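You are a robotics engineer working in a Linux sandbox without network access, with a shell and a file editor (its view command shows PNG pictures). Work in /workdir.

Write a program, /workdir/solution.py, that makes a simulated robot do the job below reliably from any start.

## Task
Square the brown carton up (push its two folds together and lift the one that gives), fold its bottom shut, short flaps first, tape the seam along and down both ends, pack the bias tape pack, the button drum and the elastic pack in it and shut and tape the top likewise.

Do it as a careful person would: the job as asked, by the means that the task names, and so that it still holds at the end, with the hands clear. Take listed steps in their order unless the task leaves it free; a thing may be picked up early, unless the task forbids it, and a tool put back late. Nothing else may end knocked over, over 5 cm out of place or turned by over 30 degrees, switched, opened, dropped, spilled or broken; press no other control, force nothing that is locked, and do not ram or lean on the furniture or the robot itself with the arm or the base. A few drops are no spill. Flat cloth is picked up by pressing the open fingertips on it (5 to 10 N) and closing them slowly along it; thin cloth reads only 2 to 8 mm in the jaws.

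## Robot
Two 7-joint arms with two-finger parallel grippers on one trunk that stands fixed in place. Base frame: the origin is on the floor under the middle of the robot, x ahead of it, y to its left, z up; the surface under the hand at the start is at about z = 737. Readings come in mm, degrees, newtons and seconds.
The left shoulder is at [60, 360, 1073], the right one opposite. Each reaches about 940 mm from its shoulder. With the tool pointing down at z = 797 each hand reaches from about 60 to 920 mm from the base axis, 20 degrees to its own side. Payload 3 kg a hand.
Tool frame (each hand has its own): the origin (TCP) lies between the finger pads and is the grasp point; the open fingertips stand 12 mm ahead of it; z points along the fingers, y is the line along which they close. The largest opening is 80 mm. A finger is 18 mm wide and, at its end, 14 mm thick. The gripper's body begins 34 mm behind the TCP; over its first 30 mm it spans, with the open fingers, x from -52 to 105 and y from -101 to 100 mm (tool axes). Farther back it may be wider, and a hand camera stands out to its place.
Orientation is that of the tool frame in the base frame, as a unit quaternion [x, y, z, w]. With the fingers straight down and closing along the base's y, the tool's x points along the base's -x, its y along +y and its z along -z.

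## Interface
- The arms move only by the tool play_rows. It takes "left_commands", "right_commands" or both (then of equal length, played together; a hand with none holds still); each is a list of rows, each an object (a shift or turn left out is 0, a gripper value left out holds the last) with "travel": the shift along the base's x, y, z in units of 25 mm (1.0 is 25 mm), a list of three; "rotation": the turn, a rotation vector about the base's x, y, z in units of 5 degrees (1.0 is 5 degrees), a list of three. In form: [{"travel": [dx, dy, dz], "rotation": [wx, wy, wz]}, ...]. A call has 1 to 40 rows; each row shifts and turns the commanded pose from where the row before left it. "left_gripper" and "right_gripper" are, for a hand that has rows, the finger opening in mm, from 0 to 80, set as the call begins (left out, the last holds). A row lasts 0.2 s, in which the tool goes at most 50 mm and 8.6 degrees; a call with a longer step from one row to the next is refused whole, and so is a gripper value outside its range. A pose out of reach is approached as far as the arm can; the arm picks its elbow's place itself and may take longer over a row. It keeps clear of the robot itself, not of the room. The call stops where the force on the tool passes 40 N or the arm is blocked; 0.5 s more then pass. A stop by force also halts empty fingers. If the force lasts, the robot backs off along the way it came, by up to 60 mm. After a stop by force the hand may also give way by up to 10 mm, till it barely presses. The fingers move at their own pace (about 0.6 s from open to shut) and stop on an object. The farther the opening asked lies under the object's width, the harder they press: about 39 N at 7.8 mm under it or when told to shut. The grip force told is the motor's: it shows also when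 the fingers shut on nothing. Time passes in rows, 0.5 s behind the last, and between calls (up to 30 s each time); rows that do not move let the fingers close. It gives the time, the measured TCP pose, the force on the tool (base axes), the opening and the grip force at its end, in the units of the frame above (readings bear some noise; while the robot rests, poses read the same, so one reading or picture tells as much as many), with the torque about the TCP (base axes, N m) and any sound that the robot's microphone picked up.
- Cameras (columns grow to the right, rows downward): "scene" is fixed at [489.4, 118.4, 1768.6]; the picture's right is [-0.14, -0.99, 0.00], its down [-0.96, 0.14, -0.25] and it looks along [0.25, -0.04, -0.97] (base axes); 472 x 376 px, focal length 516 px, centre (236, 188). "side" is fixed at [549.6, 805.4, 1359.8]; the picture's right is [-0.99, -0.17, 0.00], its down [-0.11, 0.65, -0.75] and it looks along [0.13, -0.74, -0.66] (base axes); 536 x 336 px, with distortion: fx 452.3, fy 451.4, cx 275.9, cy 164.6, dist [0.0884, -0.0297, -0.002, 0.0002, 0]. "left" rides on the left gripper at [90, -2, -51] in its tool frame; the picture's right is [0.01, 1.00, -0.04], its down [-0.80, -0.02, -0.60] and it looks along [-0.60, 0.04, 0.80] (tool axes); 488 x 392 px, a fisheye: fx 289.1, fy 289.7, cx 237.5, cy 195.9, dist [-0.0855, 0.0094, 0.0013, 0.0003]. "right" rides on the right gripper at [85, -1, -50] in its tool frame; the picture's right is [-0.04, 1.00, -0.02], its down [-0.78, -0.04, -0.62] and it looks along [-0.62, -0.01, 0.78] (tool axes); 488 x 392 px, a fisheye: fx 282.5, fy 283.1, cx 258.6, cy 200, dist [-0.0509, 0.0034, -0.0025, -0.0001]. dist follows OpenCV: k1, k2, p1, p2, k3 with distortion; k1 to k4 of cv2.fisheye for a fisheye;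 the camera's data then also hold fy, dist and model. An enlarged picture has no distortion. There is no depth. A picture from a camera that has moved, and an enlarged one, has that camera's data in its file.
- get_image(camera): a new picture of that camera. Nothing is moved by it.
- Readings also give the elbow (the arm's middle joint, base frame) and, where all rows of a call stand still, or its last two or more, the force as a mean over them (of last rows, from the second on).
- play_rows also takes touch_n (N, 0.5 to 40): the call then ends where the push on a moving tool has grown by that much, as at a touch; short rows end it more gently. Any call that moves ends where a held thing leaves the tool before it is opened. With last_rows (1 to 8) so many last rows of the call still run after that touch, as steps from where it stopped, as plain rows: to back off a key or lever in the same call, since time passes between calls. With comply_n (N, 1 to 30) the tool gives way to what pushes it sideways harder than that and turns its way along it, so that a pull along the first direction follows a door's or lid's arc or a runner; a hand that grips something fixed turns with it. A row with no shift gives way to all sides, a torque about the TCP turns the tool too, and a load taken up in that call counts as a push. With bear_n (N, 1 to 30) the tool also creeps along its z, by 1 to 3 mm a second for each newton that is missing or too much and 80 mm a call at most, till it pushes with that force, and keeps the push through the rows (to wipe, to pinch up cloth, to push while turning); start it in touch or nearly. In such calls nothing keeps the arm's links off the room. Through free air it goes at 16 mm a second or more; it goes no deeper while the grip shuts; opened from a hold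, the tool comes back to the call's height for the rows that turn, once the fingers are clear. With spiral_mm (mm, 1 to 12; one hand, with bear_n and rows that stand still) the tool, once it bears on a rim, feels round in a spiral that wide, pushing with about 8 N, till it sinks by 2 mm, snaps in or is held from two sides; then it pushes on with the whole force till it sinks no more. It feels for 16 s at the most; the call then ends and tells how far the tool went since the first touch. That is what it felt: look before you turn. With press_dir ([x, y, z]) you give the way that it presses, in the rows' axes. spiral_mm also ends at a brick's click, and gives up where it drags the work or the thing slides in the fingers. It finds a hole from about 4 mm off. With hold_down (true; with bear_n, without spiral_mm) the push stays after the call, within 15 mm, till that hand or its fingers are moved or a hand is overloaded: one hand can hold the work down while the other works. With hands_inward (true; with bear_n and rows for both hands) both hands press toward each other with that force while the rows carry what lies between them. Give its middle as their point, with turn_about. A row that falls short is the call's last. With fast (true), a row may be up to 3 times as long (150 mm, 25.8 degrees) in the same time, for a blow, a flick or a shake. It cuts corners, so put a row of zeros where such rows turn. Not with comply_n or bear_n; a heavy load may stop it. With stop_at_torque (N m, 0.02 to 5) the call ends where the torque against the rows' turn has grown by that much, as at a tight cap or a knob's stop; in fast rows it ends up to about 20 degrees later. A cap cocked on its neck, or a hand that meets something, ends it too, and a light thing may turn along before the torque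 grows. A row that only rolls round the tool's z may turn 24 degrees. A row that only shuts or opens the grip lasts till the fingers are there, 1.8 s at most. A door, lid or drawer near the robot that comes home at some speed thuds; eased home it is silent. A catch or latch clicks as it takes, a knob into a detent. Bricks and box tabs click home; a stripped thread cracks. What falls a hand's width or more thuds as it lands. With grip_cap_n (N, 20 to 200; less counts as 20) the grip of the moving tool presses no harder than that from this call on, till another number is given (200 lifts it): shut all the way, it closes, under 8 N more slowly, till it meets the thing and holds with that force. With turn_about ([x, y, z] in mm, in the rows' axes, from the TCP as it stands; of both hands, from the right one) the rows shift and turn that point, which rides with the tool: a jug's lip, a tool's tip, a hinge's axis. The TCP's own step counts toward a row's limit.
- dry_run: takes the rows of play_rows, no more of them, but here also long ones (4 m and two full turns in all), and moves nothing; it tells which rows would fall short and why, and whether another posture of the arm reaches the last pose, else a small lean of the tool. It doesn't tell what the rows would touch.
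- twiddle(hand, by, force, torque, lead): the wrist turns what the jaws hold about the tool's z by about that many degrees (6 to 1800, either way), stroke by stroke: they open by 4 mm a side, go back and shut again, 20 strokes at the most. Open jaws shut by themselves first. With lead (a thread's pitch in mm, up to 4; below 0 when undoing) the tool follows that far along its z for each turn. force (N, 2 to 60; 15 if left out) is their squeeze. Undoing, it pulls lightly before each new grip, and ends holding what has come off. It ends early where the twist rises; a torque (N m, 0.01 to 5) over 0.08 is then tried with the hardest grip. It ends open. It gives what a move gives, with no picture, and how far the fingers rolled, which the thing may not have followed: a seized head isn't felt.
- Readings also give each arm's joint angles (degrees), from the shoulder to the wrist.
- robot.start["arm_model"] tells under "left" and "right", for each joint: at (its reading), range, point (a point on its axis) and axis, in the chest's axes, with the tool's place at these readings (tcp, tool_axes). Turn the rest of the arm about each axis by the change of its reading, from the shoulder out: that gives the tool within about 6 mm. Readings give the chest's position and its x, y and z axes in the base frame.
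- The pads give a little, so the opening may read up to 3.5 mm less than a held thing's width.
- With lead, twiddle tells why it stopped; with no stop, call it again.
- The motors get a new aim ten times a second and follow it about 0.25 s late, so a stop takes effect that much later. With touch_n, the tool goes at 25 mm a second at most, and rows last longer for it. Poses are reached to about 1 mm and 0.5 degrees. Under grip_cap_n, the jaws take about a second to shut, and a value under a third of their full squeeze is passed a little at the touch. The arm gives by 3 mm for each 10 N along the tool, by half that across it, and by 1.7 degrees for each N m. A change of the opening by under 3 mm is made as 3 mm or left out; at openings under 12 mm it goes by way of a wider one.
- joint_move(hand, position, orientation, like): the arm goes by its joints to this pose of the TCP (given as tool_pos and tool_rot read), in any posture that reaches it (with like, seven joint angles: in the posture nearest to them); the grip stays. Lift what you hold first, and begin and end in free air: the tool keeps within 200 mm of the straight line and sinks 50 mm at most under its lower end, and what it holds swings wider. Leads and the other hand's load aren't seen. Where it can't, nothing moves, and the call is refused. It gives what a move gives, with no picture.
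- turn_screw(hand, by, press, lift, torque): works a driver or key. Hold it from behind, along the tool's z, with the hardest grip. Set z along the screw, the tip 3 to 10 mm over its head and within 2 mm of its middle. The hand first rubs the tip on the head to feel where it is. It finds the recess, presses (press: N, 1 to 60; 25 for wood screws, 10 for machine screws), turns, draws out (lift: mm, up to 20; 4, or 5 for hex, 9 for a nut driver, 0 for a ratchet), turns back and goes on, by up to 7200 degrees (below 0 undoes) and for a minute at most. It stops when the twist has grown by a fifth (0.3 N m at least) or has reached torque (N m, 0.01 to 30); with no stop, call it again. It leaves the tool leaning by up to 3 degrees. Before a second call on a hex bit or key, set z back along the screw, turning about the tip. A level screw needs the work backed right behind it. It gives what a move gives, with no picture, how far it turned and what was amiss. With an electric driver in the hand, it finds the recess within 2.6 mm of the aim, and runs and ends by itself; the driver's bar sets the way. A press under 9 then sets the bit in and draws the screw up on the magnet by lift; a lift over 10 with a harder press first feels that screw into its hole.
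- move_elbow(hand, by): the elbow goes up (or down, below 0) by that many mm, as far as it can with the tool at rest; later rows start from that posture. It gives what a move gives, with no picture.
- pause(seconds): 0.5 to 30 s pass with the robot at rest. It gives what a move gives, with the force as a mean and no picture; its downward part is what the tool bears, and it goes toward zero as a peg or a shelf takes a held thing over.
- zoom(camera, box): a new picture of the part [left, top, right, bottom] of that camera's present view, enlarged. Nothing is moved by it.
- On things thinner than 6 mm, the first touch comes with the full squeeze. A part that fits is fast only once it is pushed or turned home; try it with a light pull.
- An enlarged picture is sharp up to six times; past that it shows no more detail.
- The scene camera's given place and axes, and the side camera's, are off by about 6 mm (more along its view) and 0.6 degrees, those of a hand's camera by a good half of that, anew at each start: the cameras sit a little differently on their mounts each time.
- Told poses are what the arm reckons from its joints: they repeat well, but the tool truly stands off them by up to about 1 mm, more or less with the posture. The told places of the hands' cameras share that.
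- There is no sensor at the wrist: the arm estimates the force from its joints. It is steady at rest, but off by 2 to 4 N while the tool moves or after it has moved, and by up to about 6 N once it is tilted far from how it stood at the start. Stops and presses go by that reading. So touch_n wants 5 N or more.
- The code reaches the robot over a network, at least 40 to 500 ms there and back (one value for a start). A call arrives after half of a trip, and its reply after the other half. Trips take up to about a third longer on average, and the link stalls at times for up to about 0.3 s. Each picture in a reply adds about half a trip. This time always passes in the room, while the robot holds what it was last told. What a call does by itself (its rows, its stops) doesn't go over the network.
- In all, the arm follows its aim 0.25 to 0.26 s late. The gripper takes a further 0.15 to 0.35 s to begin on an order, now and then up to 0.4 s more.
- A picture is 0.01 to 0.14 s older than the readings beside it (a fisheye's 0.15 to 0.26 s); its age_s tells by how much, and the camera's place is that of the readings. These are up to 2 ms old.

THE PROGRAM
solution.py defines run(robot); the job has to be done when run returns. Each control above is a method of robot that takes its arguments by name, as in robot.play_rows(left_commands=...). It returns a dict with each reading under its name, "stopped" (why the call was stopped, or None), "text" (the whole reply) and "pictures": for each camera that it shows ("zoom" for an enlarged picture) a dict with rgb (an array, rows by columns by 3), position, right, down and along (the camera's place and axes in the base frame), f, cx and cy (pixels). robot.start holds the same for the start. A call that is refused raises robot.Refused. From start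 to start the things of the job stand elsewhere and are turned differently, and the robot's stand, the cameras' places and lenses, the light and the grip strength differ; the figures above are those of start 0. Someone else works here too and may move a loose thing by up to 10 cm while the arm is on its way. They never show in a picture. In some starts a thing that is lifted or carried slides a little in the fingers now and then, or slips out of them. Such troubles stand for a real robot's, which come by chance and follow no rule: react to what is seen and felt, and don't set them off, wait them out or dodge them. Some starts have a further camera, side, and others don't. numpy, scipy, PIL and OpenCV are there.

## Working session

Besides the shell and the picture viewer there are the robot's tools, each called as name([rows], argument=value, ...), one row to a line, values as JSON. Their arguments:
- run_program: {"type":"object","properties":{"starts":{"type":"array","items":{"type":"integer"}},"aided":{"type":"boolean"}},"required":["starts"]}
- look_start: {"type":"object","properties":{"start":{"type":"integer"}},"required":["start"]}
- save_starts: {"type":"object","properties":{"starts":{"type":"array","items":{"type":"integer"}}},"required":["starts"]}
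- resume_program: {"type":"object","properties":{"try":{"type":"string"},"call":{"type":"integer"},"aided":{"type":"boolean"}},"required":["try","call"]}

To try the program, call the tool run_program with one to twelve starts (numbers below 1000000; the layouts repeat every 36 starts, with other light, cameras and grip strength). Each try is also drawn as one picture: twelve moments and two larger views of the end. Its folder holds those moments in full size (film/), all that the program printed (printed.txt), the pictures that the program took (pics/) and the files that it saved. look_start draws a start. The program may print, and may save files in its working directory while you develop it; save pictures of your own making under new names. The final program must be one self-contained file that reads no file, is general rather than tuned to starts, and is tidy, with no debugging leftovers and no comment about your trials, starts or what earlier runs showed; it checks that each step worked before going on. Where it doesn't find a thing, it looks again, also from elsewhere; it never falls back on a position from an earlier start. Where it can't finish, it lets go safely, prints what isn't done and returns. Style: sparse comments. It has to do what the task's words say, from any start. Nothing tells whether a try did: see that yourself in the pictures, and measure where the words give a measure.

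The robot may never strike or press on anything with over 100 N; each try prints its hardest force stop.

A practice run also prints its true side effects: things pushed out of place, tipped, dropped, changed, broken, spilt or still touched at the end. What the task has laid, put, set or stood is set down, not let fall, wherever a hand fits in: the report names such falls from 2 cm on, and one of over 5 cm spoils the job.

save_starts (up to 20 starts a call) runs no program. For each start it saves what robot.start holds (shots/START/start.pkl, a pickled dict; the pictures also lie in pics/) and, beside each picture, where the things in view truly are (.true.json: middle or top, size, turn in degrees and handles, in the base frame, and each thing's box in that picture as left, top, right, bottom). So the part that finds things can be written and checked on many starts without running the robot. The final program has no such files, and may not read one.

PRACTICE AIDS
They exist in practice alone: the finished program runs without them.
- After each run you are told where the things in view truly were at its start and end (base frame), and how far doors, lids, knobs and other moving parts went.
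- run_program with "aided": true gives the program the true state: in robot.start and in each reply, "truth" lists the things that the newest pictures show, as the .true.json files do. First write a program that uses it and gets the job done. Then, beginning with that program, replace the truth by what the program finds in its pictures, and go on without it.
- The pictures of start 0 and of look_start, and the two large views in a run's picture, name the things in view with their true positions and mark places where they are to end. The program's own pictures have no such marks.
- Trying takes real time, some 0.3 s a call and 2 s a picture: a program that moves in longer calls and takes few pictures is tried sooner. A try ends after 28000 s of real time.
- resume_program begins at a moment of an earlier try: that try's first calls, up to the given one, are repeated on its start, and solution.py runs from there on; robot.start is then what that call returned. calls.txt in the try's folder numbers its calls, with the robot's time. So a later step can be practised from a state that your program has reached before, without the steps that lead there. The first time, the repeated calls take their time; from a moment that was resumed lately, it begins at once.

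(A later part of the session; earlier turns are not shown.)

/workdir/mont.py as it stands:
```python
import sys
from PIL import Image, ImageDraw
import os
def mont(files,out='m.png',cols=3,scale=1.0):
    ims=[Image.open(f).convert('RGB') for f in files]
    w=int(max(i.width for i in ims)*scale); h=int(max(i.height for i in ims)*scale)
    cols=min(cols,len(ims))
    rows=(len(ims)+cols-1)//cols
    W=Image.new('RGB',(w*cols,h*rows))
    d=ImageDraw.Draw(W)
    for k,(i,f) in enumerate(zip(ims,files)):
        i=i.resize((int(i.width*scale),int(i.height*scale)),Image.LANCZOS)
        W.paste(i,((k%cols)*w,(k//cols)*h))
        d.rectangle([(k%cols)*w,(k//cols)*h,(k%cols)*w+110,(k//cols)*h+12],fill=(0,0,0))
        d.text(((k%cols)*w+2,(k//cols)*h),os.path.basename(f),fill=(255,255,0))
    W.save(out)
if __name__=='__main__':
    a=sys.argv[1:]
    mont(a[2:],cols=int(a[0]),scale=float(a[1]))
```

```bash
cd /workdir && ls && ls src exp vt && cat lib.py && cat mk.sh last.sh
```

```text
__pycache__
exp
k2.py
k3.py
k4.py
k5.py
k6.py
k7.py
kin.py
last.sh
lib.py
m.png
m2.png
mk.sh
mont.py
pics
rect.py
runs
shots
solution.py
src
start0
t1.py
vt
exp:
e1.py
e10.py
e11.py
e12.py
e13.py
e14.py
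e15.py
e16.py
e17.py
e18.py
e19.py
e2.py
e20.py
e21.py
e22.py
e23.py
e24.py
e25.py
e3.py
e4.py
e5.py
e6.py
e7.py
e8.py
e9.py
s1.py

src:
10_math.py
20_view.py
30_find.py

vt:
col.py
col2.py
data.py
flat.py
gun.py
items.py
pads.npy
pads.py
pads2.py
plan.py
show.py
import numpy as np, cv2, json
from scipy.spatial.transform import Rotation as Rot
np.set_printoptions(precision=1,suppress=True,linewidth=200)
HANDS=('left','right')
X,Y,Z=np.eye(3)
def V(*a): return np.array(a,float)
def unit(v): v=np.asarray(v,float); return v/np.linalg.norm(v)
def rot(axis,deg): return Rot.from_rotvec(unit(axis)*np.radians(deg)).as_matrix()
DOWN=np.diag([-1.,1,-1])
def down(yaw): return rot(Z,yaw)@DOWN
def rv(R): return np.degrees(Rot.from_matrix(R).as_rotvec())
def frame(z,y):
    z=unit(z); y=unit(np.asarray(y,float)-z*np.dot(y,z)); return np.column_stack([np.cross(y,z),y,z])
class Bot:
    def __init__(s,robot):
        s.r=robot; s.last=robot.start; s.T={}; s.cmd={}
        if 'left_tool_pos' not in s.last: s.last=robot.pause(seconds=0.5)
        s.take(s.last); s.sync()
    def take(s,r):
        if 'left_tool_pos' in r:
            s.last=r; builtins.print('%.1f'%r['time_s'],*[str(x) for h in HANDS for x in (s.pos(h).round(),s.q(h).round())],file=_ql,flush=True)
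        s.fresh=set()
        for t in r.get('truth') or []: s.T[t['name']]=t; s.fresh.add(t['name'])
        return r
    def sync(s,hands=HANDS):
        for h in hands: s.cmd[h]=(s.pos(h),s.R(h))
    def pos(s,h): return np.array(s.last[h+'_tool_pos'],float)
    def R(s,h): return Rot.from_quat(s.last[h+'_tool_rot']).as_matrix()
    def F(s,h): return np.array(s.last[h+'_wrist_force'],float)
    def M(s,h): return np.array(s.last[h+'_ft_torque'],float)
    def q(s,h): return np.array(s.last[h+'_joint angles'],float)
    def w(s,h): return s.last[h+'_grip_width']
    def go(s,left=None,right=None,step=40,turn=8,lg=None,rg=None,still=0,**kw):
        paths={}
        for h,p in (('left',left),('right',right)):
            if p is None:
                if (lg if h=='left' else rg) is not None: p=[s.cmd[h]]
                else: continue
            if isinstance(p,tuple): p=[p]
            paths[h]=list(p)
        n=max(len(p) for p in paths.values())
        rows={h:[] for h in paths}; cur={h:s.cmd[h] for h in paths}
        for i in range(n):
            d={}
            for h,p in paths.items():
                P,R=p[min(i,len(p)-1)]
                P=cur[h][0] if P is None else np.asarray(P,float); R=cur[h][1] if R is None else R
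                d[h]=(P-cur[h][0],rv(R@cur[h][1].T)); cur[h]=(P,R)
            k=max(1,int(np.ceil(max(max(np.linalg.norm(a)/step,np.linalg.norm(b)/turn) for a,b in d.values())-1e-6)))
            for h,(a,b) in d.items():
                rows[h]+=[{'travel':(a/k/25).tolist(),'rotation':(b/k/5).tolist()}]*k
        for h in rows: rows[h]+=[{'travel':[0,0,0]}]*still
        N=len(next(iter(rows.values())))
        for i in range(0,N,40):
            a={h+'_commands':rows[h][i:i+40] for h in rows}
            if i==0:
                if lg is not None: a['left_gripper']=lg
                if rg is not None: a['right_gripper']=rg
            r=s.take(s.r.play_rows(**a,**kw))
            extra=[l for l in r['text'].split('\n') if not l.startswith(('left_','right_','time_s','chest','left joints','right joints','stops so far'))]
            if extra: print('   >>',' | '.join(extra))
            if 'out of reach' in r['text'] and not r['stopped']:
                s.sync(paths); print('q',s.q('left'),s.q('right')); raise RuntimeError('reach')
            if r['stopped']:
                s.sync(paths); return r['stopped']
        s.cmd.update(cur)
        return None
    def mv(s,h,P=None,R=None,g=None,**kw):
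        k={h:P if isinstance(P,list) else (P,R)}
        if g is not None: k[h[0]+'g']=g
        return s.go(**k,**kw)
    def by(s,h,d,**kw): return s.mv(h,s.cmd[h][0]+np.asarray(d,float),**kw)
    def jm(s,h,P,R,like=None):
        k={} if like is None else {'like':[float(x) for x in like]}
        r=s.take(s.r.joint_move(hand=h,position=[float(x) for x in P],orientation=Rot.from_matrix(R).as_quat().tolist(),**k)); s.sync([h]); return r['stopped']
    def pause(s,t): s.take(s.r.pause(seconds=t))
    def pic(s,c): return s.take(s.r.get_image(camera=c))['pictures'][c]
    def zoom(s,c,box): return s.take(s.r.zoom(camera=c,box=[int(x) for x in box]))['pictures']['zoom']
    def ang(s,n):
        n='brown carton '+n
        return s.T[n]['now'] if n in s.fresh else None
    def wall(s):
        for n in ('left wall','right wall'):
            if s.ang(n) is not None: return s.ang(n)
        if s.ang('back wall') is not None: return 180-s.ang('back wall')
    def st(s,tag=''):
        f=lambda a:'?' if a is None else '%.0f'%a
        g=lambda v,p='%.0f':','.join(p%x for x in v)
        o='W%s B[%s] T[%s]'%(f(s.wall()),*[' '.join(f(s.ang('%s %s flap'%(a,e))) for a in ('left','right','front','back')) for e in ('bottom','top')])
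        c=s.T.get('brown carton') if 'brown carton' in s.fresh else None; i=s.T.get('brown carton inside')
        print('%s t%.0f L %s F %s R %s F %s'%(tag,s.last['time_s'],g(s.pos('left')),g(s.F('left'),'%.1f'),g(s.pos('right')),g(s.F('right'),'%.1f')),o,('c %s y%d t%d'%(g(c['centre']),c['yaw'],c['tilt'])) if c else ('in %s y%d'%(g(i['top']),i['yaw']) if i else ''))
def project(cam,P):
    d=np.asarray(P,float)-cam['position']; x,y,z=d@V(*cam['right']),d@V(*cam['down']),d@V(*cam['along'])
    return np.stack([cam['cx']+cam['f']*x/z,cam['cy']+cam['f']*y/z],-1)
CAM0={'scene':{"position": [489.4, 118.4, 1768.6], "right": [-0.141, -0.99, 0.0], "down": [-0.958, 0.1365, -0.2522], "along": [0.2496, -0.0356, -0.9677], "f": 516.5, "cx": 236.0, "cy": 188.0,'w':472,'h':376},
'side':{"position": [549.6, 805.4, 1359.8], "right": [-0.9851, -0.172, 0.0], "down": [-0.1132, 0.6484, -0.7529], "along": [0.1295, -0.7416, -0.6582], "f": 452.3, "cx": 275.9, "cy": 164.6,'w':536,'h':336}}
def zat(b,c,P,r=200):
    cam=CAM0[c]; u,v=project(cam,P); k=r*cam['f']/np.linalg.norm(V(*P)-cam['position'])
    return b.zoom(c,[max(0,u-k),max(0,v-k),min(cam['w'],u+k),min(cam['h'],v+k)])
import builtins, time
_log=open('log.txt','w'); _ql=open('q.txt','w')
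def print(*a):
    builtins.print(*a,file=_log,flush=True)
HC={'left':(V(90,-2,-51),unit([0.01,1,-0.04]),unit([-0.8,-0.02,-0.6]),unit([-0.6,0.04,0.8]),289.1,237.5,195.9),'right':(V(85,-1,-50),unit([-0.04,1,-0.02]),unit([-0.78,-0.04,-0.62]),unit([-0.62,-0.01,0.78]),282.5,258.6,200)}
def hzoom(b,h,P,r):
    p,ri,do,al,f,cx,cy=HC[h]; d=b.R(h).T@(np.asarray(P,float)-b.pos(h))-p
    x,y,z=d@ri,d@do,d@al; th=np.arctan2(np.hypot(x,y),z); k=f*th*(1-.07*th*th)/max(np.hypot(x,y),1e-6)
    u,v=cx+k*x,cy+k*y; k=f*np.arctan(r/np.linalg.norm(d))
    try: return b.zoom(h,[max(0,u-k),max(0,v-k),min(488,u+k),min(392,v+k)])
    except Exception as e: print('zoom fail',e)
def campose(h,eye,target,up):
    p,ri,do,al=HC[h][:4]
    A=frame(al,do); B=frame(np.asarray(target,float)-eye,up); R=B@A.T
    return np.asarray(eye,float)-R@p,R
def blind(b):
    pass
def gunR(phi,gz=Y):
    gz=unit(gz); f=np.cross(Z,gz); p=np.radians(phi)
    gx=f*np.cos(p)-Z*np.sin(p); gy=np.cross(gz,gx)
    return np.column_stack([-gx,gy,-gz])
ROLLER=V(-183,-32.5,4)
def gunpose(P,phi,gz=Y):
    R=gunR(phi,gz); return (np.asarray(P,float)-R@ROLLER,R)
def zx(z,x):
    z=unit(z); x=unit(np.asarray(x,float)-z*np.dot(x,z)); return np.column_stack([x,np.cross(z,x),z])
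def cs(d): return np.cos(np.radians(d))
def sn(d): return np.sin(np.radians(d))
def boxc(b):
    l,r=(V(*b.T['brown carton %s wall'%n]['centre']) for n in ('left','right'))
    return (l+r)/2,unit(r-l)
def finger_pts(w=0):
    return np.array([[sx*9,sy*(w/2+y),z] for sx in (-1,1) for sy in (-1,1) for y,z in ((13.5,12),)])
def touch_at(P,n,R,w=0):
    pts=finger_pts(w)@R.T; d=pts@n; k=np.exp(-(d-d.min())/1.); q=k@pts/k.sum()
    return P-q+n*(q@n-d.min())

AM={'left': {'at': [2.69, -12.72, 4.46, 138.64, 1.22, 53.98, 6.29], 'range': [[-164.0, 164.0], [-99.0, 99.0], [-164.0, 164.0], [6.0, 174.0], [-164.0, 164.0], [-33.0, 179.0], [-209.0, 119.0]], 'point': [[60.0, 360.0, 0.0], [60.0, 360.0, 0.0], [-9.5, 363.3, 308.2], [70.3, 353.1, 326.4], [427.2, 311.8, 167.7], [427.2, 311.8, 167.7], [514.8, 302.0, 60.8]], 'axis': [[0.0, 0.0, -1.0], [0.0469, 0.9989, 0.0], [0.22, -0.0103, -0.9755], [0.1225, 0.9923, 0.0171], [-0.8046, 0.0892, 0.5871], [0.1101, 0.9939, -0.0002], [-0.0012, 0.0003, 1.0]], 'slides': [False, False, False, False, False, False, False], 'tcp': [514.9, 302.0, -39.2], 'tool_axes': [[-1.0, 0.0006, -0.0012], [0.0006, 1.0, -0.0003], [0.0012, -0.0003, -1.0]]}, 'right': {'at': [18.96, -7.65, 5.73, 126.81, 0.86, 60.84, 24.19], 'range': [[-164.0, 164.0], [-99.0, 99.0], [-164.0, 164.0], [6.0, 174.0], [-164.0, 164.0], [-33.0, 179.0], [-209.0, 119.0]], 'point': [[60.0, -360.0, 0.0], [60.0, -360.0, 0.0], [20.2, -373.7, 313.2], [94.5, -339.4, 324.1], [436.4, -184.3, 208.8], [436.4, -184.3, 208.8], [516.6, -148.3, 101.8]], 'axis': [[0.0, 0.0, 1.0], [-0.3249, 0.9457, 0.0], [-0.1259, -0.0432, 0.9911], [-0.4168, 0.9089, -0.0133], [0.7962, 0.358, -0.4878], [-0.4102, 0.912, -0.0002], [-0.0004, -0.0004, -1.0]], 'slides': [False, False, False, False, False, False, False], 'tcp': [516.6, -148.3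, 1.8], 'tool_axes': [[-1.0, -0.0004, 0.0004], [-0.0004, 1.0, -0.0004], [-0.0004, -0.0004, -1.0]]}}
def fk(h,q):
    m=AM[h]; R=np.eye(3); t=V(0,0,1073); ax=[];pt=[]
    for i in range(7):
        a=unit(m['axis'][i]); p=V(*m['point'][i]); ax.append(R@a); pt.append(R@p+t)
        Q=rot(a,q[i]-m['at'][i]); t=t+R@(p-Q@p); R=R@Q
    return R@V(*m['tcp'])+t,R@np.array(m['tool_axes']).T,np.array(ax),np.array(pt)
def ik(h,P,R,q=None,it=80):
    q=V(10,20,0,110,0,60,-30) if q is None else np.array(q,float); lo,hi=np.array(AM[h]['range']).T
    for _ in range(it):
        p,r,ax,pt=fk(h,q); e=np.r_[(P-p)/300,np.radians(rv(R@r.T))]
        J=np.vstack([np.cross(ax,p-pt).T/300,ax.T]); Ji=J.T@np.linalg.inv(J@J.T+1e-4*np.eye(6))
        g=np.radians(np.maximum(0,lo+20-q)-np.maximum(0,q-hi+20))*.2; g[2]-=np.radians(q[2])*.3
        d=np.degrees(Ji@e+(np.eye(7)-Ji@J)@g); d*=min(1,15/max(abs(d).max(),1e-9)); q=np.clip(q+d,lo,hi)
    return q
def jmv(b,h,P,R,q7=-30): 
    q=ik(h,P,R,V(10,20,0,110,0,60,q7)); r=b.jm(h,P,R,like=q); print('jm',q,b.q(h),r); return r
def tip_at(P,n,R,w,side):
    s=np.sign(R[:,1]@side); pts=np.array([[sx*9,s*(w/2+y),12] for sx in (-1,1) for y in (0,13.5)])@R.T
    d=pts@n; k=np.exp(-(d-d.min())/1.); q=k@pts/k.sum()
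    return P-q+n*(q@n-d.min())
#!/bin/bash
cat lib.py "$@" > solution.py; python3 -m py_compile solution.py; date
#!/bin/bash
d=${D:-$(ls -d runs/* | tail -1)}; echo $d; date
cat $d/log.txt 2>/dev/null | sed 's/; the commanded pose now lies.*//; s/the force on the tool changed by as much as was asked/touch/; s/(the readings are from after.*//' | cut -c1-${W:-230} | tail -${N:-80}
tail -1 $d/calls.txt
rm -f m.png
f=$(ls $d/pics/*.png 2>/dev/null | grep -v /000_ | tail -${P:-12})
[ -n "$f" ] && python3 mont.py ${1:-4} ${2:-0.9} $f
```

```bash
cd /workdir && cat src/10_math.py src/20_view.py src/30_find.py
```

```text
"""Erect a flat carton, tape its bottom, pack three things in it and tape its top."""
import itertools

import cv2
import numpy as np
from scipy import ndimage, optimize
from scipy.spatial.transform import Rotation

HANDS = ('left', 'right')
X, Y, Z = np.eye(3)


class Failed(Exception):
    """A step did not work."""


def vec(*a):
    return np.array(a, float)


def norm(v):
    return float(np.linalg.norm(v))


def unit(v):
    v = np.asarray(v, float)
    return v / (np.linalg.norm(v, axis=-1, keepdims=True) + 1e-12)


def cos(deg):
    return np.cos(np.radians(deg))


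def sin(deg):
    return np.sin(np.radians(deg))


def wrap(deg, period=360):
    return (deg + period / 2) % period - period / 2


def rot(axis, deg):
    x, y, z = unit(axis)
    k = np.array([[0, -z, y], [z, 0, -x], [-y, x, 0]])
    return np.eye(3) + sin(deg) * k + (1 - cos(deg)) * k @ k


def rotvec(m):
    return np.degrees(Rotation.from_matrix(m).as_rotvec())


def aim(z, x):
    """Tool orientation with the fingers along z and the camera's side toward x."""
    z = unit(z)
    x = unit(x - z * (x @ z))
    return np.column_stack([x, np.cross(z, x), z])


def down(yaw):
    return rot(Z, yaw) @ aim(-Z, -X)


def ramp(a, lo, hi):
    return np.clip((a - lo) / (hi - lo), 0, 1)


def block(xs, ys, zs):
    return np.array(list(itertools.product(xs, ys, zs)), float)


def disc(x, y, radius, zs, n=20):
    return np.array([(x + radius * cos(a), y + radius * sin(a), z) for a in np.arange(n) * 360 / n for z in zs])


class Frame:
    """A place and a turn about the vertical; u and v are its level axes."""

    def __init__(self, x, y, yaw, z):
        self.origin, self.yaw, self.axes = vec(x, y, z), float(yaw), rot(Z, yaw)
        self.u, self.v = self.axes[:, 0], self.axes[:, 1]
        self.state = vec(x, y, yaw, z)

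    def __call__(self, u, v, w):
        return self.place(vec(u, v, w))

    def place(self, points):
        return points @ self.axes.T + self.origin

    def local(self, points):
        return (points - self.origin) @ self.axes


class View:
    """One picture with its camera's geometry and its colours freed of the camera's cast."""

    def __init__(self, pic, tone=None):
        self.pic = pic
        self.eye = vec(*pic['position'])
        self.axes = np.array([pic[k] for k in ('right', 'down', 'along')], float)
        rgb = cv2.GaussianBlur(np.asarray(pic['rgb'], np.float32), (0, 0), 0.7) + 8
        hue = np.log(rgb[..., :2] / rgb[..., 1:])
        self.tone = tone or self.find_tone(rgb, hue)
        white, gain = self.tone
        a, b = np.moveaxis((hue - white) * gain, -1, 0)
        light = rgb.mean(2)
        self.maps = {
            'light': np.minimum(light / light.mean(), 1.2),
            'dark': ramp(light / light.mean(), 0.75, 0.3),
            'table': ramp(-a, 0.04, 0.12) * ramp(b, 0.0, 0.06),
            'card': ramp(a, -0.16, 0.06) * ramp(b, 0.12, 0.24) * ramp(a, 0.5, 0.35),
            'red': ramp(a - 0.6 * np.abs(b - 0.1), 0.1, 0.4),
            'teal': ramp(-a - 1.5 * np.abs(b + 0.03), -0.02, 0.2),
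            'purple': ramp(a - 1.5 * b, 0.05, 0.35) * ramp(-b, -0.03, 0.06) * ramp(a, -0.05, 0.03),
            'orange': ramp(a, 0.11, 0.3) * ramp(b, 0.15, 0.35),
        }
        for kind in ('teal', 'purple', 'orange'):
            self.maps[kind] = cv2.morphologyEx(self.maps[kind], cv2.MORPH_CLOSE, np.ones((7, 7)))

    @staticmethod
    def find_tone(rgb, hue):
        def mode(values, guess, radius):
            for k in (2.5, 1.5, 1, 1):
                near = values[np.linalg.norm(values - guess, axis=1) < radius * k]
                guess = np.median(near, 0) if len(near) > 50 else guess
            return guess

        low = rgb.min(2)
        white = mode(hue[(low > np.percentile(low, 90)) & (rgb.max(2) < 258)], vec(0, 0.03), 0.07)
        green = mode(hue.reshape(-1, 2) - white, vec(-0.24, 0.2), 0.09)
        return white, np.clip(0.27 / norm(green), 0.75, 1.3)

    def pixels(self, points):
        c = self.pic
        x, y, z = np.moveaxis((points - self.eye) @ self.axes.T, -1, 0)
        r = np.hypot(x, y) + 1e-9
        k = list(c.get('dist', ())) + [0] * 5
        if c.get('model') == 'fisheye':
            t = np.minimum(np.arctan2(r, z), 1.6)
            bent = t * (1 + k[0] * t**2 + k[1] * t**4 + k[2] * t**6 + k[3] * t**8)
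        else:
            t = np.minimum(r / np.maximum(z, 1e-6), 1.2)
            bent = t * (1 + k[0] * t**2 + k[1] * t**4)
        return c['cx'] + c['f'] * bent * x / r, c['cy'] + c.get('fy', c['f']) * bent * y / r

    def read(self, kind, points):
        """A colour map's values where these points show; nan outside the picture."""
        col, row = self.pixels(points)
        return ndimage.map_coordinates(self.maps[kind], [row - 0.5, col - 0.5], order=1, cval=np.nan)

    def outline(self, corners):
        """The ends of the edges that bound a convex solid in this picture."""
        rays = corners - self.eye
        basis = aim(rays.mean(0), self.axes[0])
        seen = rays @ basis
        hull = cv2.convexHull((1000 * seen[:, :2] / np.maximum(seen[:, 2:], 1)).astype(np.float32), returnPoints=False)
        return corners[hull[:, 0]], corners[np.roll(hull[:, 0], -1)]

    def contrast(self, kind, a, b, width):
        """How much more of a colour lies just inside these edges than just outside."""
        if not len(a):
            return 0.0
        n = max(2, 72 // len(a))
        on = a[:, None] + (b - a)[:, None] * ((np.arange(n) + 0.5) / n)[:, None]
        span = np.cross(unit(b - self.eye), unit(a - self.eye))
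        out = unit(span)[:, None, None] * (width * vec(0.2, 0.5, 1))[:, None]
        inner, outer = self.read(kind, np.array([on[:, :, None] - out, on[:, :, None] + out]))
        return float(np.average(np.nan_to_num(inner - outer).mean((1, 2)), weights=np.linalg.norm(span, axis=1) + 1e-9))


def climb(score, start, scales, widths):
    """Maximise score(state, width), coarse to fine; entries with a scale of zero stay."""
    state = vec(*start)
    moves = np.array([m for m in np.diag(vec(*scales)) if m.any()])
    simplex = np.vstack([np.zeros(len(moves)), 0.5 * np.eye(len(moves))])
    for width in widths:
        best = optimize.minimize(lambda x: -score(state + width * x @ moves, width), simplex[0], method='Nelder-Mead',
                                 options={'initial_simplex': simplex, 'xatol': 0.04, 'fatol': 1, 'maxfev': 300})
        state = state + width * best.x @ moves
    return state, -best.fun


def camera_shift(shots):
    """How far a hand's camera sits from its told place (tool axes), judged by its dark finger pads."""
    def score(shift, width):
        total = 0
        for view, pos, turn, opening in shots:
            lines = [vec((8.3, 1.5, 11), (8.3, 9.3, 11), (8.3, 9.3, -4.1), (-5, 9.3, -4.1)) + Y * opening / 2]
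            lines.append(lines[0][::-1] * vec(1, -1, 1))
            lines = (np.array(lines) - shift) @ turn.T + pos
            total += view.contrast('dark', lines[:, :-1].reshape(-1, 3), lines[:, 1:].reshape(-1, 3), width)
        return total

    steps = range(-9, 10, 3)
    return climb(score, max(block([0], steps, steps), key=lambda s: score(s, 3)), (2, 1, 1), (3, 1.5))[0]


def fit_solids(views, kind, solids, start, scales, widths):
    """Fit the outlines of solids(state) to a colour; gives the state and the mean contrast."""
    def score(state, width):
        return np.mean([v.contrast(kind, *v.outline(s), width) for s in solids(state) for v in views])

    return climb(score, start, scales, widths)


CELL = 4
PLAN = np.stack(np.meshgrid(np.arange(160, 1060, CELL), np.arange(-640, 860, CELL), [0.0], indexing='ij'), -1)[:, :, 0]


def from_above(views, kind, z):
    """A colour as each view shows it on the level z; nan where the view has nothing."""
    return np.array([v.read(kind, PLAN + Z * z) for v in views], np.float32)


def blend(maps):
    return np.nansum(maps, 0) / np.maximum(np.isfinite(maps).sum(0), 1).astype(np.float32)


def search(inside, outside, distance, reach, rim, yaws):
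    """The place and turn at which a shape, given by its signed distance, best fits two plan maps."""
    steps = np.arange(-reach // CELL, reach // CELL + 1) * CELL
    found = []
    for yaw in yaws:
        d = distance(*(block(steps, steps, [0]) @ rot(Z, yaw)).T[:2]).reshape(len(steps), -1)
        core, ring = np.float32(d < 0), np.float32((d > CELL) & (d < rim))
        fit = cv2.filter2D(inside, -1, core / core.sum(), borderType=cv2.BORDER_CONSTANT)
        fit *= cv2.filter2D(outside, -1, ring / ring.sum(), borderType=cv2.BORDER_CONSTANT)
        at = np.unravel_index(fit.argmax(), fit.shape)
        found.append((fit[at], *PLAN[at][:2], yaw))
    return max(found)


FLAT = block((-183.5, 183.5), (-126.5, 126.5), (0, 11))


def fit_flat(views, guess, rough=False):
    state, quality = fit_solids(views, 'card', lambda s: [Frame(*s).place(FLAT)], guess.state,
                                (1, 1, 0.3, rough), (24, 12) if rough else (24, 10, 5))
    return Frame(*state) if quality > 0.25 else None


def find_flat(views, z):
    """The flat carton, with u toward the fold that gives."""
    card, table = (blend(from_above(views, kind, z + 8)) for kind in ('card', 'table'))
    quality, *state = search(card, table, lambda u, v: np.maximum(abs(u) - 187, abs(v) - 127), 260, 30, range(0, 180, 6))
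    flat = fit_flat(views, Frame(*state, z), True) if quality > 0.3 else None
    if flat is None:
        return None

    def slots(side):
        across = block(side * np.arange(22, 53), [-115, -100, -85, -70, 70, 85, 100, 115], [9]).reshape(31, 8, 3)
        light = np.array([v.read('light', flat.place(across)) for v in views])
        return np.nansum(np.median(light, 1) - light.min(1))

    return flat if slots(-1) > slots(1) else Frame(*(flat.state + vec(0, 0, 180, 0)))


GUN_HANDLE = block((-111, 18), (-10.5, 10.5), (14, 44))
GUN_HUB = disc(76, 26, 37, [57])


def find_gun(views, z):
    """The tape gun: the origin lies under the grip on its handle, u points to its head."""
    red = blend(from_above(views, 'red', z + 44))
    quality, *state = search(red, 1 - red, lambda u, v: np.minimum(np.maximum(abs(u + 49) - 63, abs(v) - 12),
                                                                  np.hypot(u - 76, v - 26) - 37), 160, 30, range(-180, 180, 6))
    state, contrast = fit_solids(views, 'red', lambda s: [Frame(*s).place(GUN_HANDLE), Frame(*s).place(GUN_HUB)],
                                 (*state, z), (1, 1, 0.5, 0), (12, 6, 3))
    return Frame(*state) if quality > 0.35 and contrast > 0.3 else None


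GOODS = {
    'bias tape pack': ('teal', block((-35, 35), (-22.5, 22.5), (0, 30))),
    'button drum': ('purple', disc(0, 0, 24.5, (0, 32))),
    'elastic pack': ('orange', block((-30, 30), (-20, 20), (0, 28))),
}


def spot_goods(views, name, z, near=None, within=200):
    """The rough place of one of the goods, by its colour."""
    colour = blend(from_above(views, GOODS[name][0], z + 30))
    region = 1 if near is None else np.float32(np.linalg.norm((PLAN - near)[..., :2], axis=2) < within)
    quality, x, y, _ = search(colour * region, (1 - colour)**2, lambda u, v: np.interp(np.hypot(u, v), (0, 26, 55, 99), (-9, 0, CELL, 48)),
                              84, 30, [0])
    return vec(x, y, z) if quality > 0.12 else None


def fit_goods(views, name, spot):
    """The foot and the turn of one of the goods, and its size against the usual one."""
    kind, shape = GOODS[name]
    around = np.nanmean(views[-1].read('table', spot + disc(0, 0, 55, [0], 36)))
    foot = spot[2] + (0 if around > 0.75 else 11)

    def fit(state, free_size, widths):
        return fit_solids(views, kind, lambda s: [Frame(*s[:3], foot).place(shape * (1 + 0.08 * np.tanh(s[3])))],
                          state, (1, 1, 3 * (len(shape) == 8), 0.3 * free_size), widths)

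    state, _ = max((fit((*spot[:2], yaw, 0), False, (12, 6)) for yaw in range(0, 180, 45)), key=lambda f: f[1])
    state, quality = fit(state, True, (5, 3))
    return (Frame(*state[:3], foot), 1 + 0.08 * np.tanh(state[3])) if quality > 0.25 else None
```

```bash
cd /workdir && for f in e3 e4 e8 e9 e11 e12 e17; do echo "#### $f"; cat exp/$f.py; done
```

```text
#### e3
def run(robot):
    b=Bot(robot); t0=time.time()
    a=np.radians(-92.3); ux=V(np.cos(a),np.sin(a),0); uy=np.cross(Z,ux)
    c=V(676,270,737)
    RL=down(-92.3); RR=down(87.7)
    b.go(left=(c-ux*70+Z*100,RL),right=(c+ux*220+Z*100,RR),lg=0,rg=0)
    b.go(left=(c-ux*70+Z*30,RL),right=(c+ux*220+Z*30,RR))
    b.go(left=(c-ux*70+Z*18,RL),right=(c+ux*220+Z*21,RR),step=5); b.st('press')
    ux=-Y; uy=X; c=V(520,170,737); RL=down(-90); RR=down(90)
    b.go(left=(c-ux*70+Z*18,RL),right=(c+ux*220+Z*21,RR),step=20); b.st('drag')
    b.go(left=(c-ux*70+Z*50,RL),right=(c+ux*220+Z*50,RR))
    b.pic('side')
    b.go(left=(c-ux*128+Z*50,RL),right=(c+ux*280+Z*50,RR),lg=40,rg=40)
    b.go(left=(c-ux*128+Z*13,RL),right=(c+ux*280+Z*14,RR),step=10); b.st('low')
    for d in (0,4,8,12,16,20,24):
        b.go(left=(c-ux*(122-d)+Z*13,RL),right=(c+ux*(272-d)+Z*(14+d*.3),RR),step=3); b.st('push%d'%d)
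        if b.T['brown carton left wall']['now']>6: break
    b.mv('left',c-ux*122+Z*13)
    for th in (10,20,30,45):
        t=np.radians(th)
        b.mv('right',c+ux*(119+150*np.cos(t))+Z*(8+150*np.sin(t)),step=8); b.st('th%d'%th)
    b.mv('left',c-ux*128+Z*16,rot(X,-25)@RL)
    for th in (60,75):
        t=np.radians(th)
        b.mv('right',c+ux*(119+150*np.cos(t))+Z*(8+150*np.sin(t)),step=8); b.st('th%d'%th)
    b.pic('side'); b.st('75')
    for th in (65,55,45,35,25):
        t=np.radians(th)
        b.mv('right',c+ux*(119+150*np.cos(t))+Z*(8+150*np.sin(t)),step=8); b.st('th%d'%th)
    b.by('right',ux*40); b.st('rel'); b.pause(10); b.st('10s'); print('real',time.time()-t0)
#### e4
def run(robot):
    b=Bot(robot); t0=time.time()
    ux=-Y; uy=X; c=V(520,170,737); RL=down(-90); RR=down(90)
    b.cmd={'left':(c-ux*110+Z*13,RL),'right':(c+ux*260+Z*17.6,RR)}
    b.st('0')
    for z in (4,8,12,20,30,40):
        b.mv('right',c+ux*(258-z*z/300)+Z*(17.6+z),step=3); b.st('z%d'%z)
    b.mv('left',c-ux*118+Z*13)
    arc=lambda th:c+ux*(119+150*np.cos(np.radians(th)))+Z*(10+150*np.sin(np.radians(th)))
    for th in (20,30,45):
        b.mv('right',arc(th),step=8); b.st('th%d'%th)
    b.mv('left',c-ux*125+Z*15,rot(X,-25)@RL)
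    for th in (60,75):
        b.mv('right',arc(th),step=8); b.st('th%d'%th)
    b.pic('side'); b.st('75')
    for th in (65,55,45,35,25):
        b.mv('right',arc(th),step=8); b.st('th%d'%th)
    b.by('right',ux*40); b.st('rel'); b.pause(10); b.st('10s'); print('real',time.time()-t0); b.pic('side')
#### e8
def zx(z,x):
    z=unit(z); x=unit(np.asarray(x,float)-z*np.dot(x,z)); return np.column_stack([x,np.cross(z,x),z])
def run(robot):
    b=Bot(robot); b.pic('side')
    ux=-Y; uy=X; c=V(536,172,737); RL=down(-90); RR=down(90)
    b.st('0')
    piv=c+ux*110+Z*2
    def rad(th): return ux*np.cos(np.radians(th))+Z*np.sin(np.radians(th))
    def vee(th,d,g=None):
        g=np.interp(th,[20,90,140],[20,55,80]); 
        return (piv+rad(th)*(152+d)+rad(g)*6,zx(-rad(g),-X))
    b.mv('left',c-ux*124+Z*16,rot(X,-32)@RL)
    b.mv('right',V(536,-140,900),g=12)
    b.mv('right',vee(25,50)[0]+Z*80,vee(60,0)[1])
    b.mv('right',vee(25,25)[0],vee(60,0)[1]); b.st('near')
    b.mv('right',vee(27,-5)[0]+Z*2,vee(60,0)[1],step=6); b.st('on')
    for th,d in ((40,-6),(55,-6),(70,-7),(82,-9)):
        b.mv('right',vee(th,d)[0],vee(max(th,60),0)[1],step=10); b.st('th%d'%th)
    b.pic('right')
    b.mv('left',c-ux*150+Z*30,step=20); b.st('left out')
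    b.mv('left',c-ux*180+Z*230,step=40); b.pic('side')
    for th in (90,100,110,120,130,140,130,120,110,100,90,80):
        b.mv('right',*vee(th,np.interp(th,[90,115,140],[-9,-3,-2]) if b.wall()<th else 0),step=10); b.st('th%d'%th)
    b.by('right',Z*40+ux*20); b.st('rel'); b.pause(10); b.st('10s'); b.pic('side')
#### e9
def run(robot):
    b=Bot(robot); b.pic('side'); b.st('0')
    b.mv('right',[(V(536,140,890),None),(V(536,100,925),None),(V(536,40,940),None)],step=15) and b.mv('right',V(536,40,960),step=15); b.st('off')
    b.go(left=(V(500,450,1000),down(60)),right=(V(500,-200,1000),down(-60)),lg=40,rg=40); b.pic('scene'); b.st('away')
    b.pic('side'); b.st('away')
    c,ux=boxc(b); print(c,ux)
    def two(c,gap,roll,ux=ux):
        x=rot(-ux,roll)@Z
        return (c-ux*(124+gap),zx(ux,x)),(c+ux*(124+gap),zx(-ux,x))
    def go2(*ps,**k): return b.go(left=[p[0] for p in ps],right=[p[1] for p in ps],**k)
    go2(two(c+Z*100,50,0)); go2(two(c,15,0),step=20); b.st('near')
    go2(two(c,2,0),step=5); b.st('2')
    go2(two(c,-3,0),step=3); b.st('-3')
    c2=V(500,120,737+127)
    go2(two(c+Z*80,-3,0),two(c2+Z*40,-3,90,-Y),step=15); b.st('up'); b.pic('side')
    go2(two(c2,-3,90,-Y),step=8); b.st('down')
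    go2(two(c2,30,90,-Y),step=8) and go2(two(c2,30,90,-Y),step=8); b.st('rel')
    go2(two(c2+Z*150,150,0,-Y)); b.pic('side'); b.st('away'); zat(b,'scene',c2,200); b.st('away')
    for t in b.T.values():
        if 'brown' in t['name']: print({k:v for k,v in t.items() if k in('name','centre','axis','pivot','now')})
#### e11
def run(robot):
    b=Bot(robot); c=V(501,121,910); u=-Y; v=X
    def B(a,bb,w): return c+u*a+v*bb+Z*w
    RL=zx(u,Z); RR=zx(-Z,-v)
    def short(s,a,r,R,off=0):
        inn=-s*u; d=Z*cs(a)+inn*sn(a); n=-inn*cs(a)+Z*sn(a)
        return touch_at(B(s*112,-38,0)+d*r+n*(2+off),n,R),R
    def long(s,a,r,R,at,off=0,w=0):
        inn=-s*v; d=Z*cs(a)+inn*sn(a); n=-inn*cs(a)+Z*sn(a)
        return touch_at(B(at,s*77,4)+d*r+n*(2+off),n,R,w),R
    b.go(left=short(-1,0,110,RL,60),right=short(1,0,110,RR,60),lg=0,rg=0)
    b.go(left=short(-1,0,62,RL,8),right=short(1,0,56,RR,12),step=20); b.pic('side'); b.st('near')
    for a in (15,30,45,60,75,90):
        b.go(left=short(-1,a,min(56,40/sn(a)),RL),right=short(1,a,56,RR),step=8); b.st(a)
    b.go(left=short(-1,90,31,RL,-4),right=(B(45,-38,18),RR),step=8); b.st('press')
    b.mv('right',B(45,-38,20),g=80,still=4); b.st('open')
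    b.mv('right',[(B(0,-38,22),RR),(B(0,-38,12),RR)],step=8); b.st('both'); b.pic('side'); b.pic('left')
    b.mv('left',[(B(-95,-38,25),RL),(B(-170,-38,40),RL)],step=15); b.st('left off')
    RF=zx(-Z*cs(65)-v*sn(65),Z)
    b.mv('left',[(B(-230,60,110),zx(-Z,-v)),(B(-200,170,100),RF),long(1,0,66,RF,-40,60)])
    b.mv('left',*long(1,0,66,RF,-40,8),step=15); b.st('far'); b.pic('side'); b.pic('left')
    for a in (15,30,45,60,75,90):
        b.mv('left',*long(1,a,np.interp(a,[0,90],[64,48]),RF,-40),step=8); b.st(a)
    b.by('left',-4*Z,step=4); b.st('press'); b.pic('side'); b.pic('left')
    b.mv('right',B(0,-30,125),step=20); b.st('right up')
    RH=zx(-Z*cs(25)-u*sn(25),u)
    b.mv('right',[(B(80,-130,125),RH),long(-1,0,58,RH,75,12,20)],g=20); b.st('near')
    for a in (15,30,45,60,75,87):
        b.mv('right',*long(-1,a,58,RH,75,0,20),step=8); b.st(a)
    P=touch_at(B(75,0,6),Z,RH)
    b.mv('right',[(P+4*Z,RH),(P-6*Z,RH)],step=8); b.st('hold')
    b.by('left',Z*30+v*30,step=15); b.by('left',Z*100+v*30-u*150); b.st('free'); b.pic('side'); b.pic('right'); zat(b,'scene',c,160); b.st('free')
    print(b.T['red tape gun'])
#### e12
def run(robot):
    b=Bot(robot); c=V(501,125,910); u=-Y; v=X
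    def B(a,bb,w): return c+u*a+v*bb+Z*w
    def long(s,a,r,R,at,off=0,w=0):
        inn=-s*v; d=Z*cs(a)+inn*sn(a); n=-inn*cs(a)+Z*sn(a)
        return touch_at(B(at,s*77,4)+d*r+n*(2+off),n,R,w),R
    def edge(a,at=-93,r=60,off=0):
        d=Z*cs(a)-v*sn(a); return B(at,77,4)+d*r+(v*cs(a)+Z*sn(a))*off,zx(u,d)
    b.mv('left',B(-300,0,130)); jmv(b,'left',B(-260,77,130),edge(0)[1])
    b.mv('left',*edge(0,-150),g=40); b.pic('left'); b.mv('left',*edge(0),step=15); b.mv('left',g=0,still=4); b.st('grip'); print(b.w('left'))
    for a in (15,30,45,55,65):
        b.mv('left',*edge(a),turn=6); b.st(a)
    b.pic('side'); b.pic('left')
    b.mv('right',B(0,-38,125),step=20); b.st('right up')
    RH=zx(-Z*cs(25)-u*sn(25),u)
    c=V(458,240,910)
    b.mv('left',*edge(65),step=12); b.st('moved'); b.pic('side'); b.pic('scene'); b.st('moved')
    b.mv('right',[(B(60,-130,125),RH),long(-1,0,58,RH,30,12,20)],g=20); b.st('near')
    for a in (15,30,45,60,75,90):
        b.mv('right',*long(-1,a,58,RH,30,0,20),step=8); b.st(a)
    b.by('right',-4*Z,step=4); b.st('press'); b.pic('side')
    b.mv('left',[edge(50),edge(35)]); b.mv('left',g=20,still=4); b.mv('left',*edge(35,-140),step=15); b.st('rel'); b.pic('side'); b.pic('left')
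#### e17
def run(robot):
    b=Bot(robot); c=V(501,125,910); u=-Y; v=X
    def B(a,bb,w): return c+u*a+v*bb+Z*w
    def edge(a,at=-93,r=60,off=0):
        d=Z*cs(a)-v*sn(a); return B(at,77,4)+d*r+(v*cs(a)+Z*sn(a))*off,zx(u,d)
    b.mv('right',B(45,-77,115),zx(-Z,u),g=40); b.mv('right',B(45,-77,66),step=15); b.mv('right',g=0,still=4); b.st('grip'); print(b.w('right'))
    b.mv('left',[edge(50),edge(35)]); b.mv('left',g=24,still=4); b.mv('left',*edge(35,-150),step=15); b.st('rel'); b.pic('left')
    b.mv('left',V(560,380,1000),zx(-Y*sn(75)-Z*cs(75),Z))
    c0=c; c1=V(565,110,910); path=[]
    for t in np.linspace(0,1,8)[1:]:
        c=c0+(c1-c0)*t; v=rot(Z,100*t)@X; u=np.cross(v,Z); path.append((B(45,-77,66),zx(-Z,u)))
    b.mv('right',path,turn=6); b.pic('side'); b.pic('left'); b.st('yawed')
    RB=zx(-v*sn(75)-Z*cs(75),Z)
    def back(a,r,off=0):
        d=Z*cs(a)-v*sn(a); n=v*cs(a)+Z*sn(a); return touch_at(B(0,77,4)+d*r+n*(2+off),n,RB),RB
    b.mv('left',*back(30,42,25),g=80); b.mv('left',[back(30,42),back(50,40),back(68,36)],step=8); b.st('back')
    b.mv('right',g=54,still=4); b.st('open')
    RH=zx(-Z,u)
    def hold(vv,w,at=45): return B(at,vv,w+12),RH
    def near(a,r=58): return hold(-77+r*sn(a)-2*cs(a)+27,4+r*cs(a)+2*sn(a))
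    for a in (0,15,30,45,62):
        b.mv('right',*near(a),step=8); b.st(a)
    b.pic('side'); b.pic('right')
    b.mv('right',*hold(0,20),step=5); b.st(20)
    b.by('left',v*60+Z*5,step=15); b.st('left off')
    b.mv('right',*hold(0,-3),step=5); b.st('shut'); b.pic('right'); b.pic('left')
    R=down(12); P=V(816,498,737+33)+rot(Z,12)@V(-42,-18,0)
    b.mv('left',[(B(0,220,60),RB),(P+Z*120,R)],g=50); b.mv('left',P,step=20); b.mv('left',g=0,still=5); print(b.w('left'))
    b.mv('left',P+Z*150,step=25); b.mv('left',V(600,420,1100),down(10),step=25); print(b.q('left'))
    b.pic('side'); b.st('ready'); print(b.q('left'),b.q('right'))
    for t in b.T.values():
        if 'wall' in t['name']: print(t)
```

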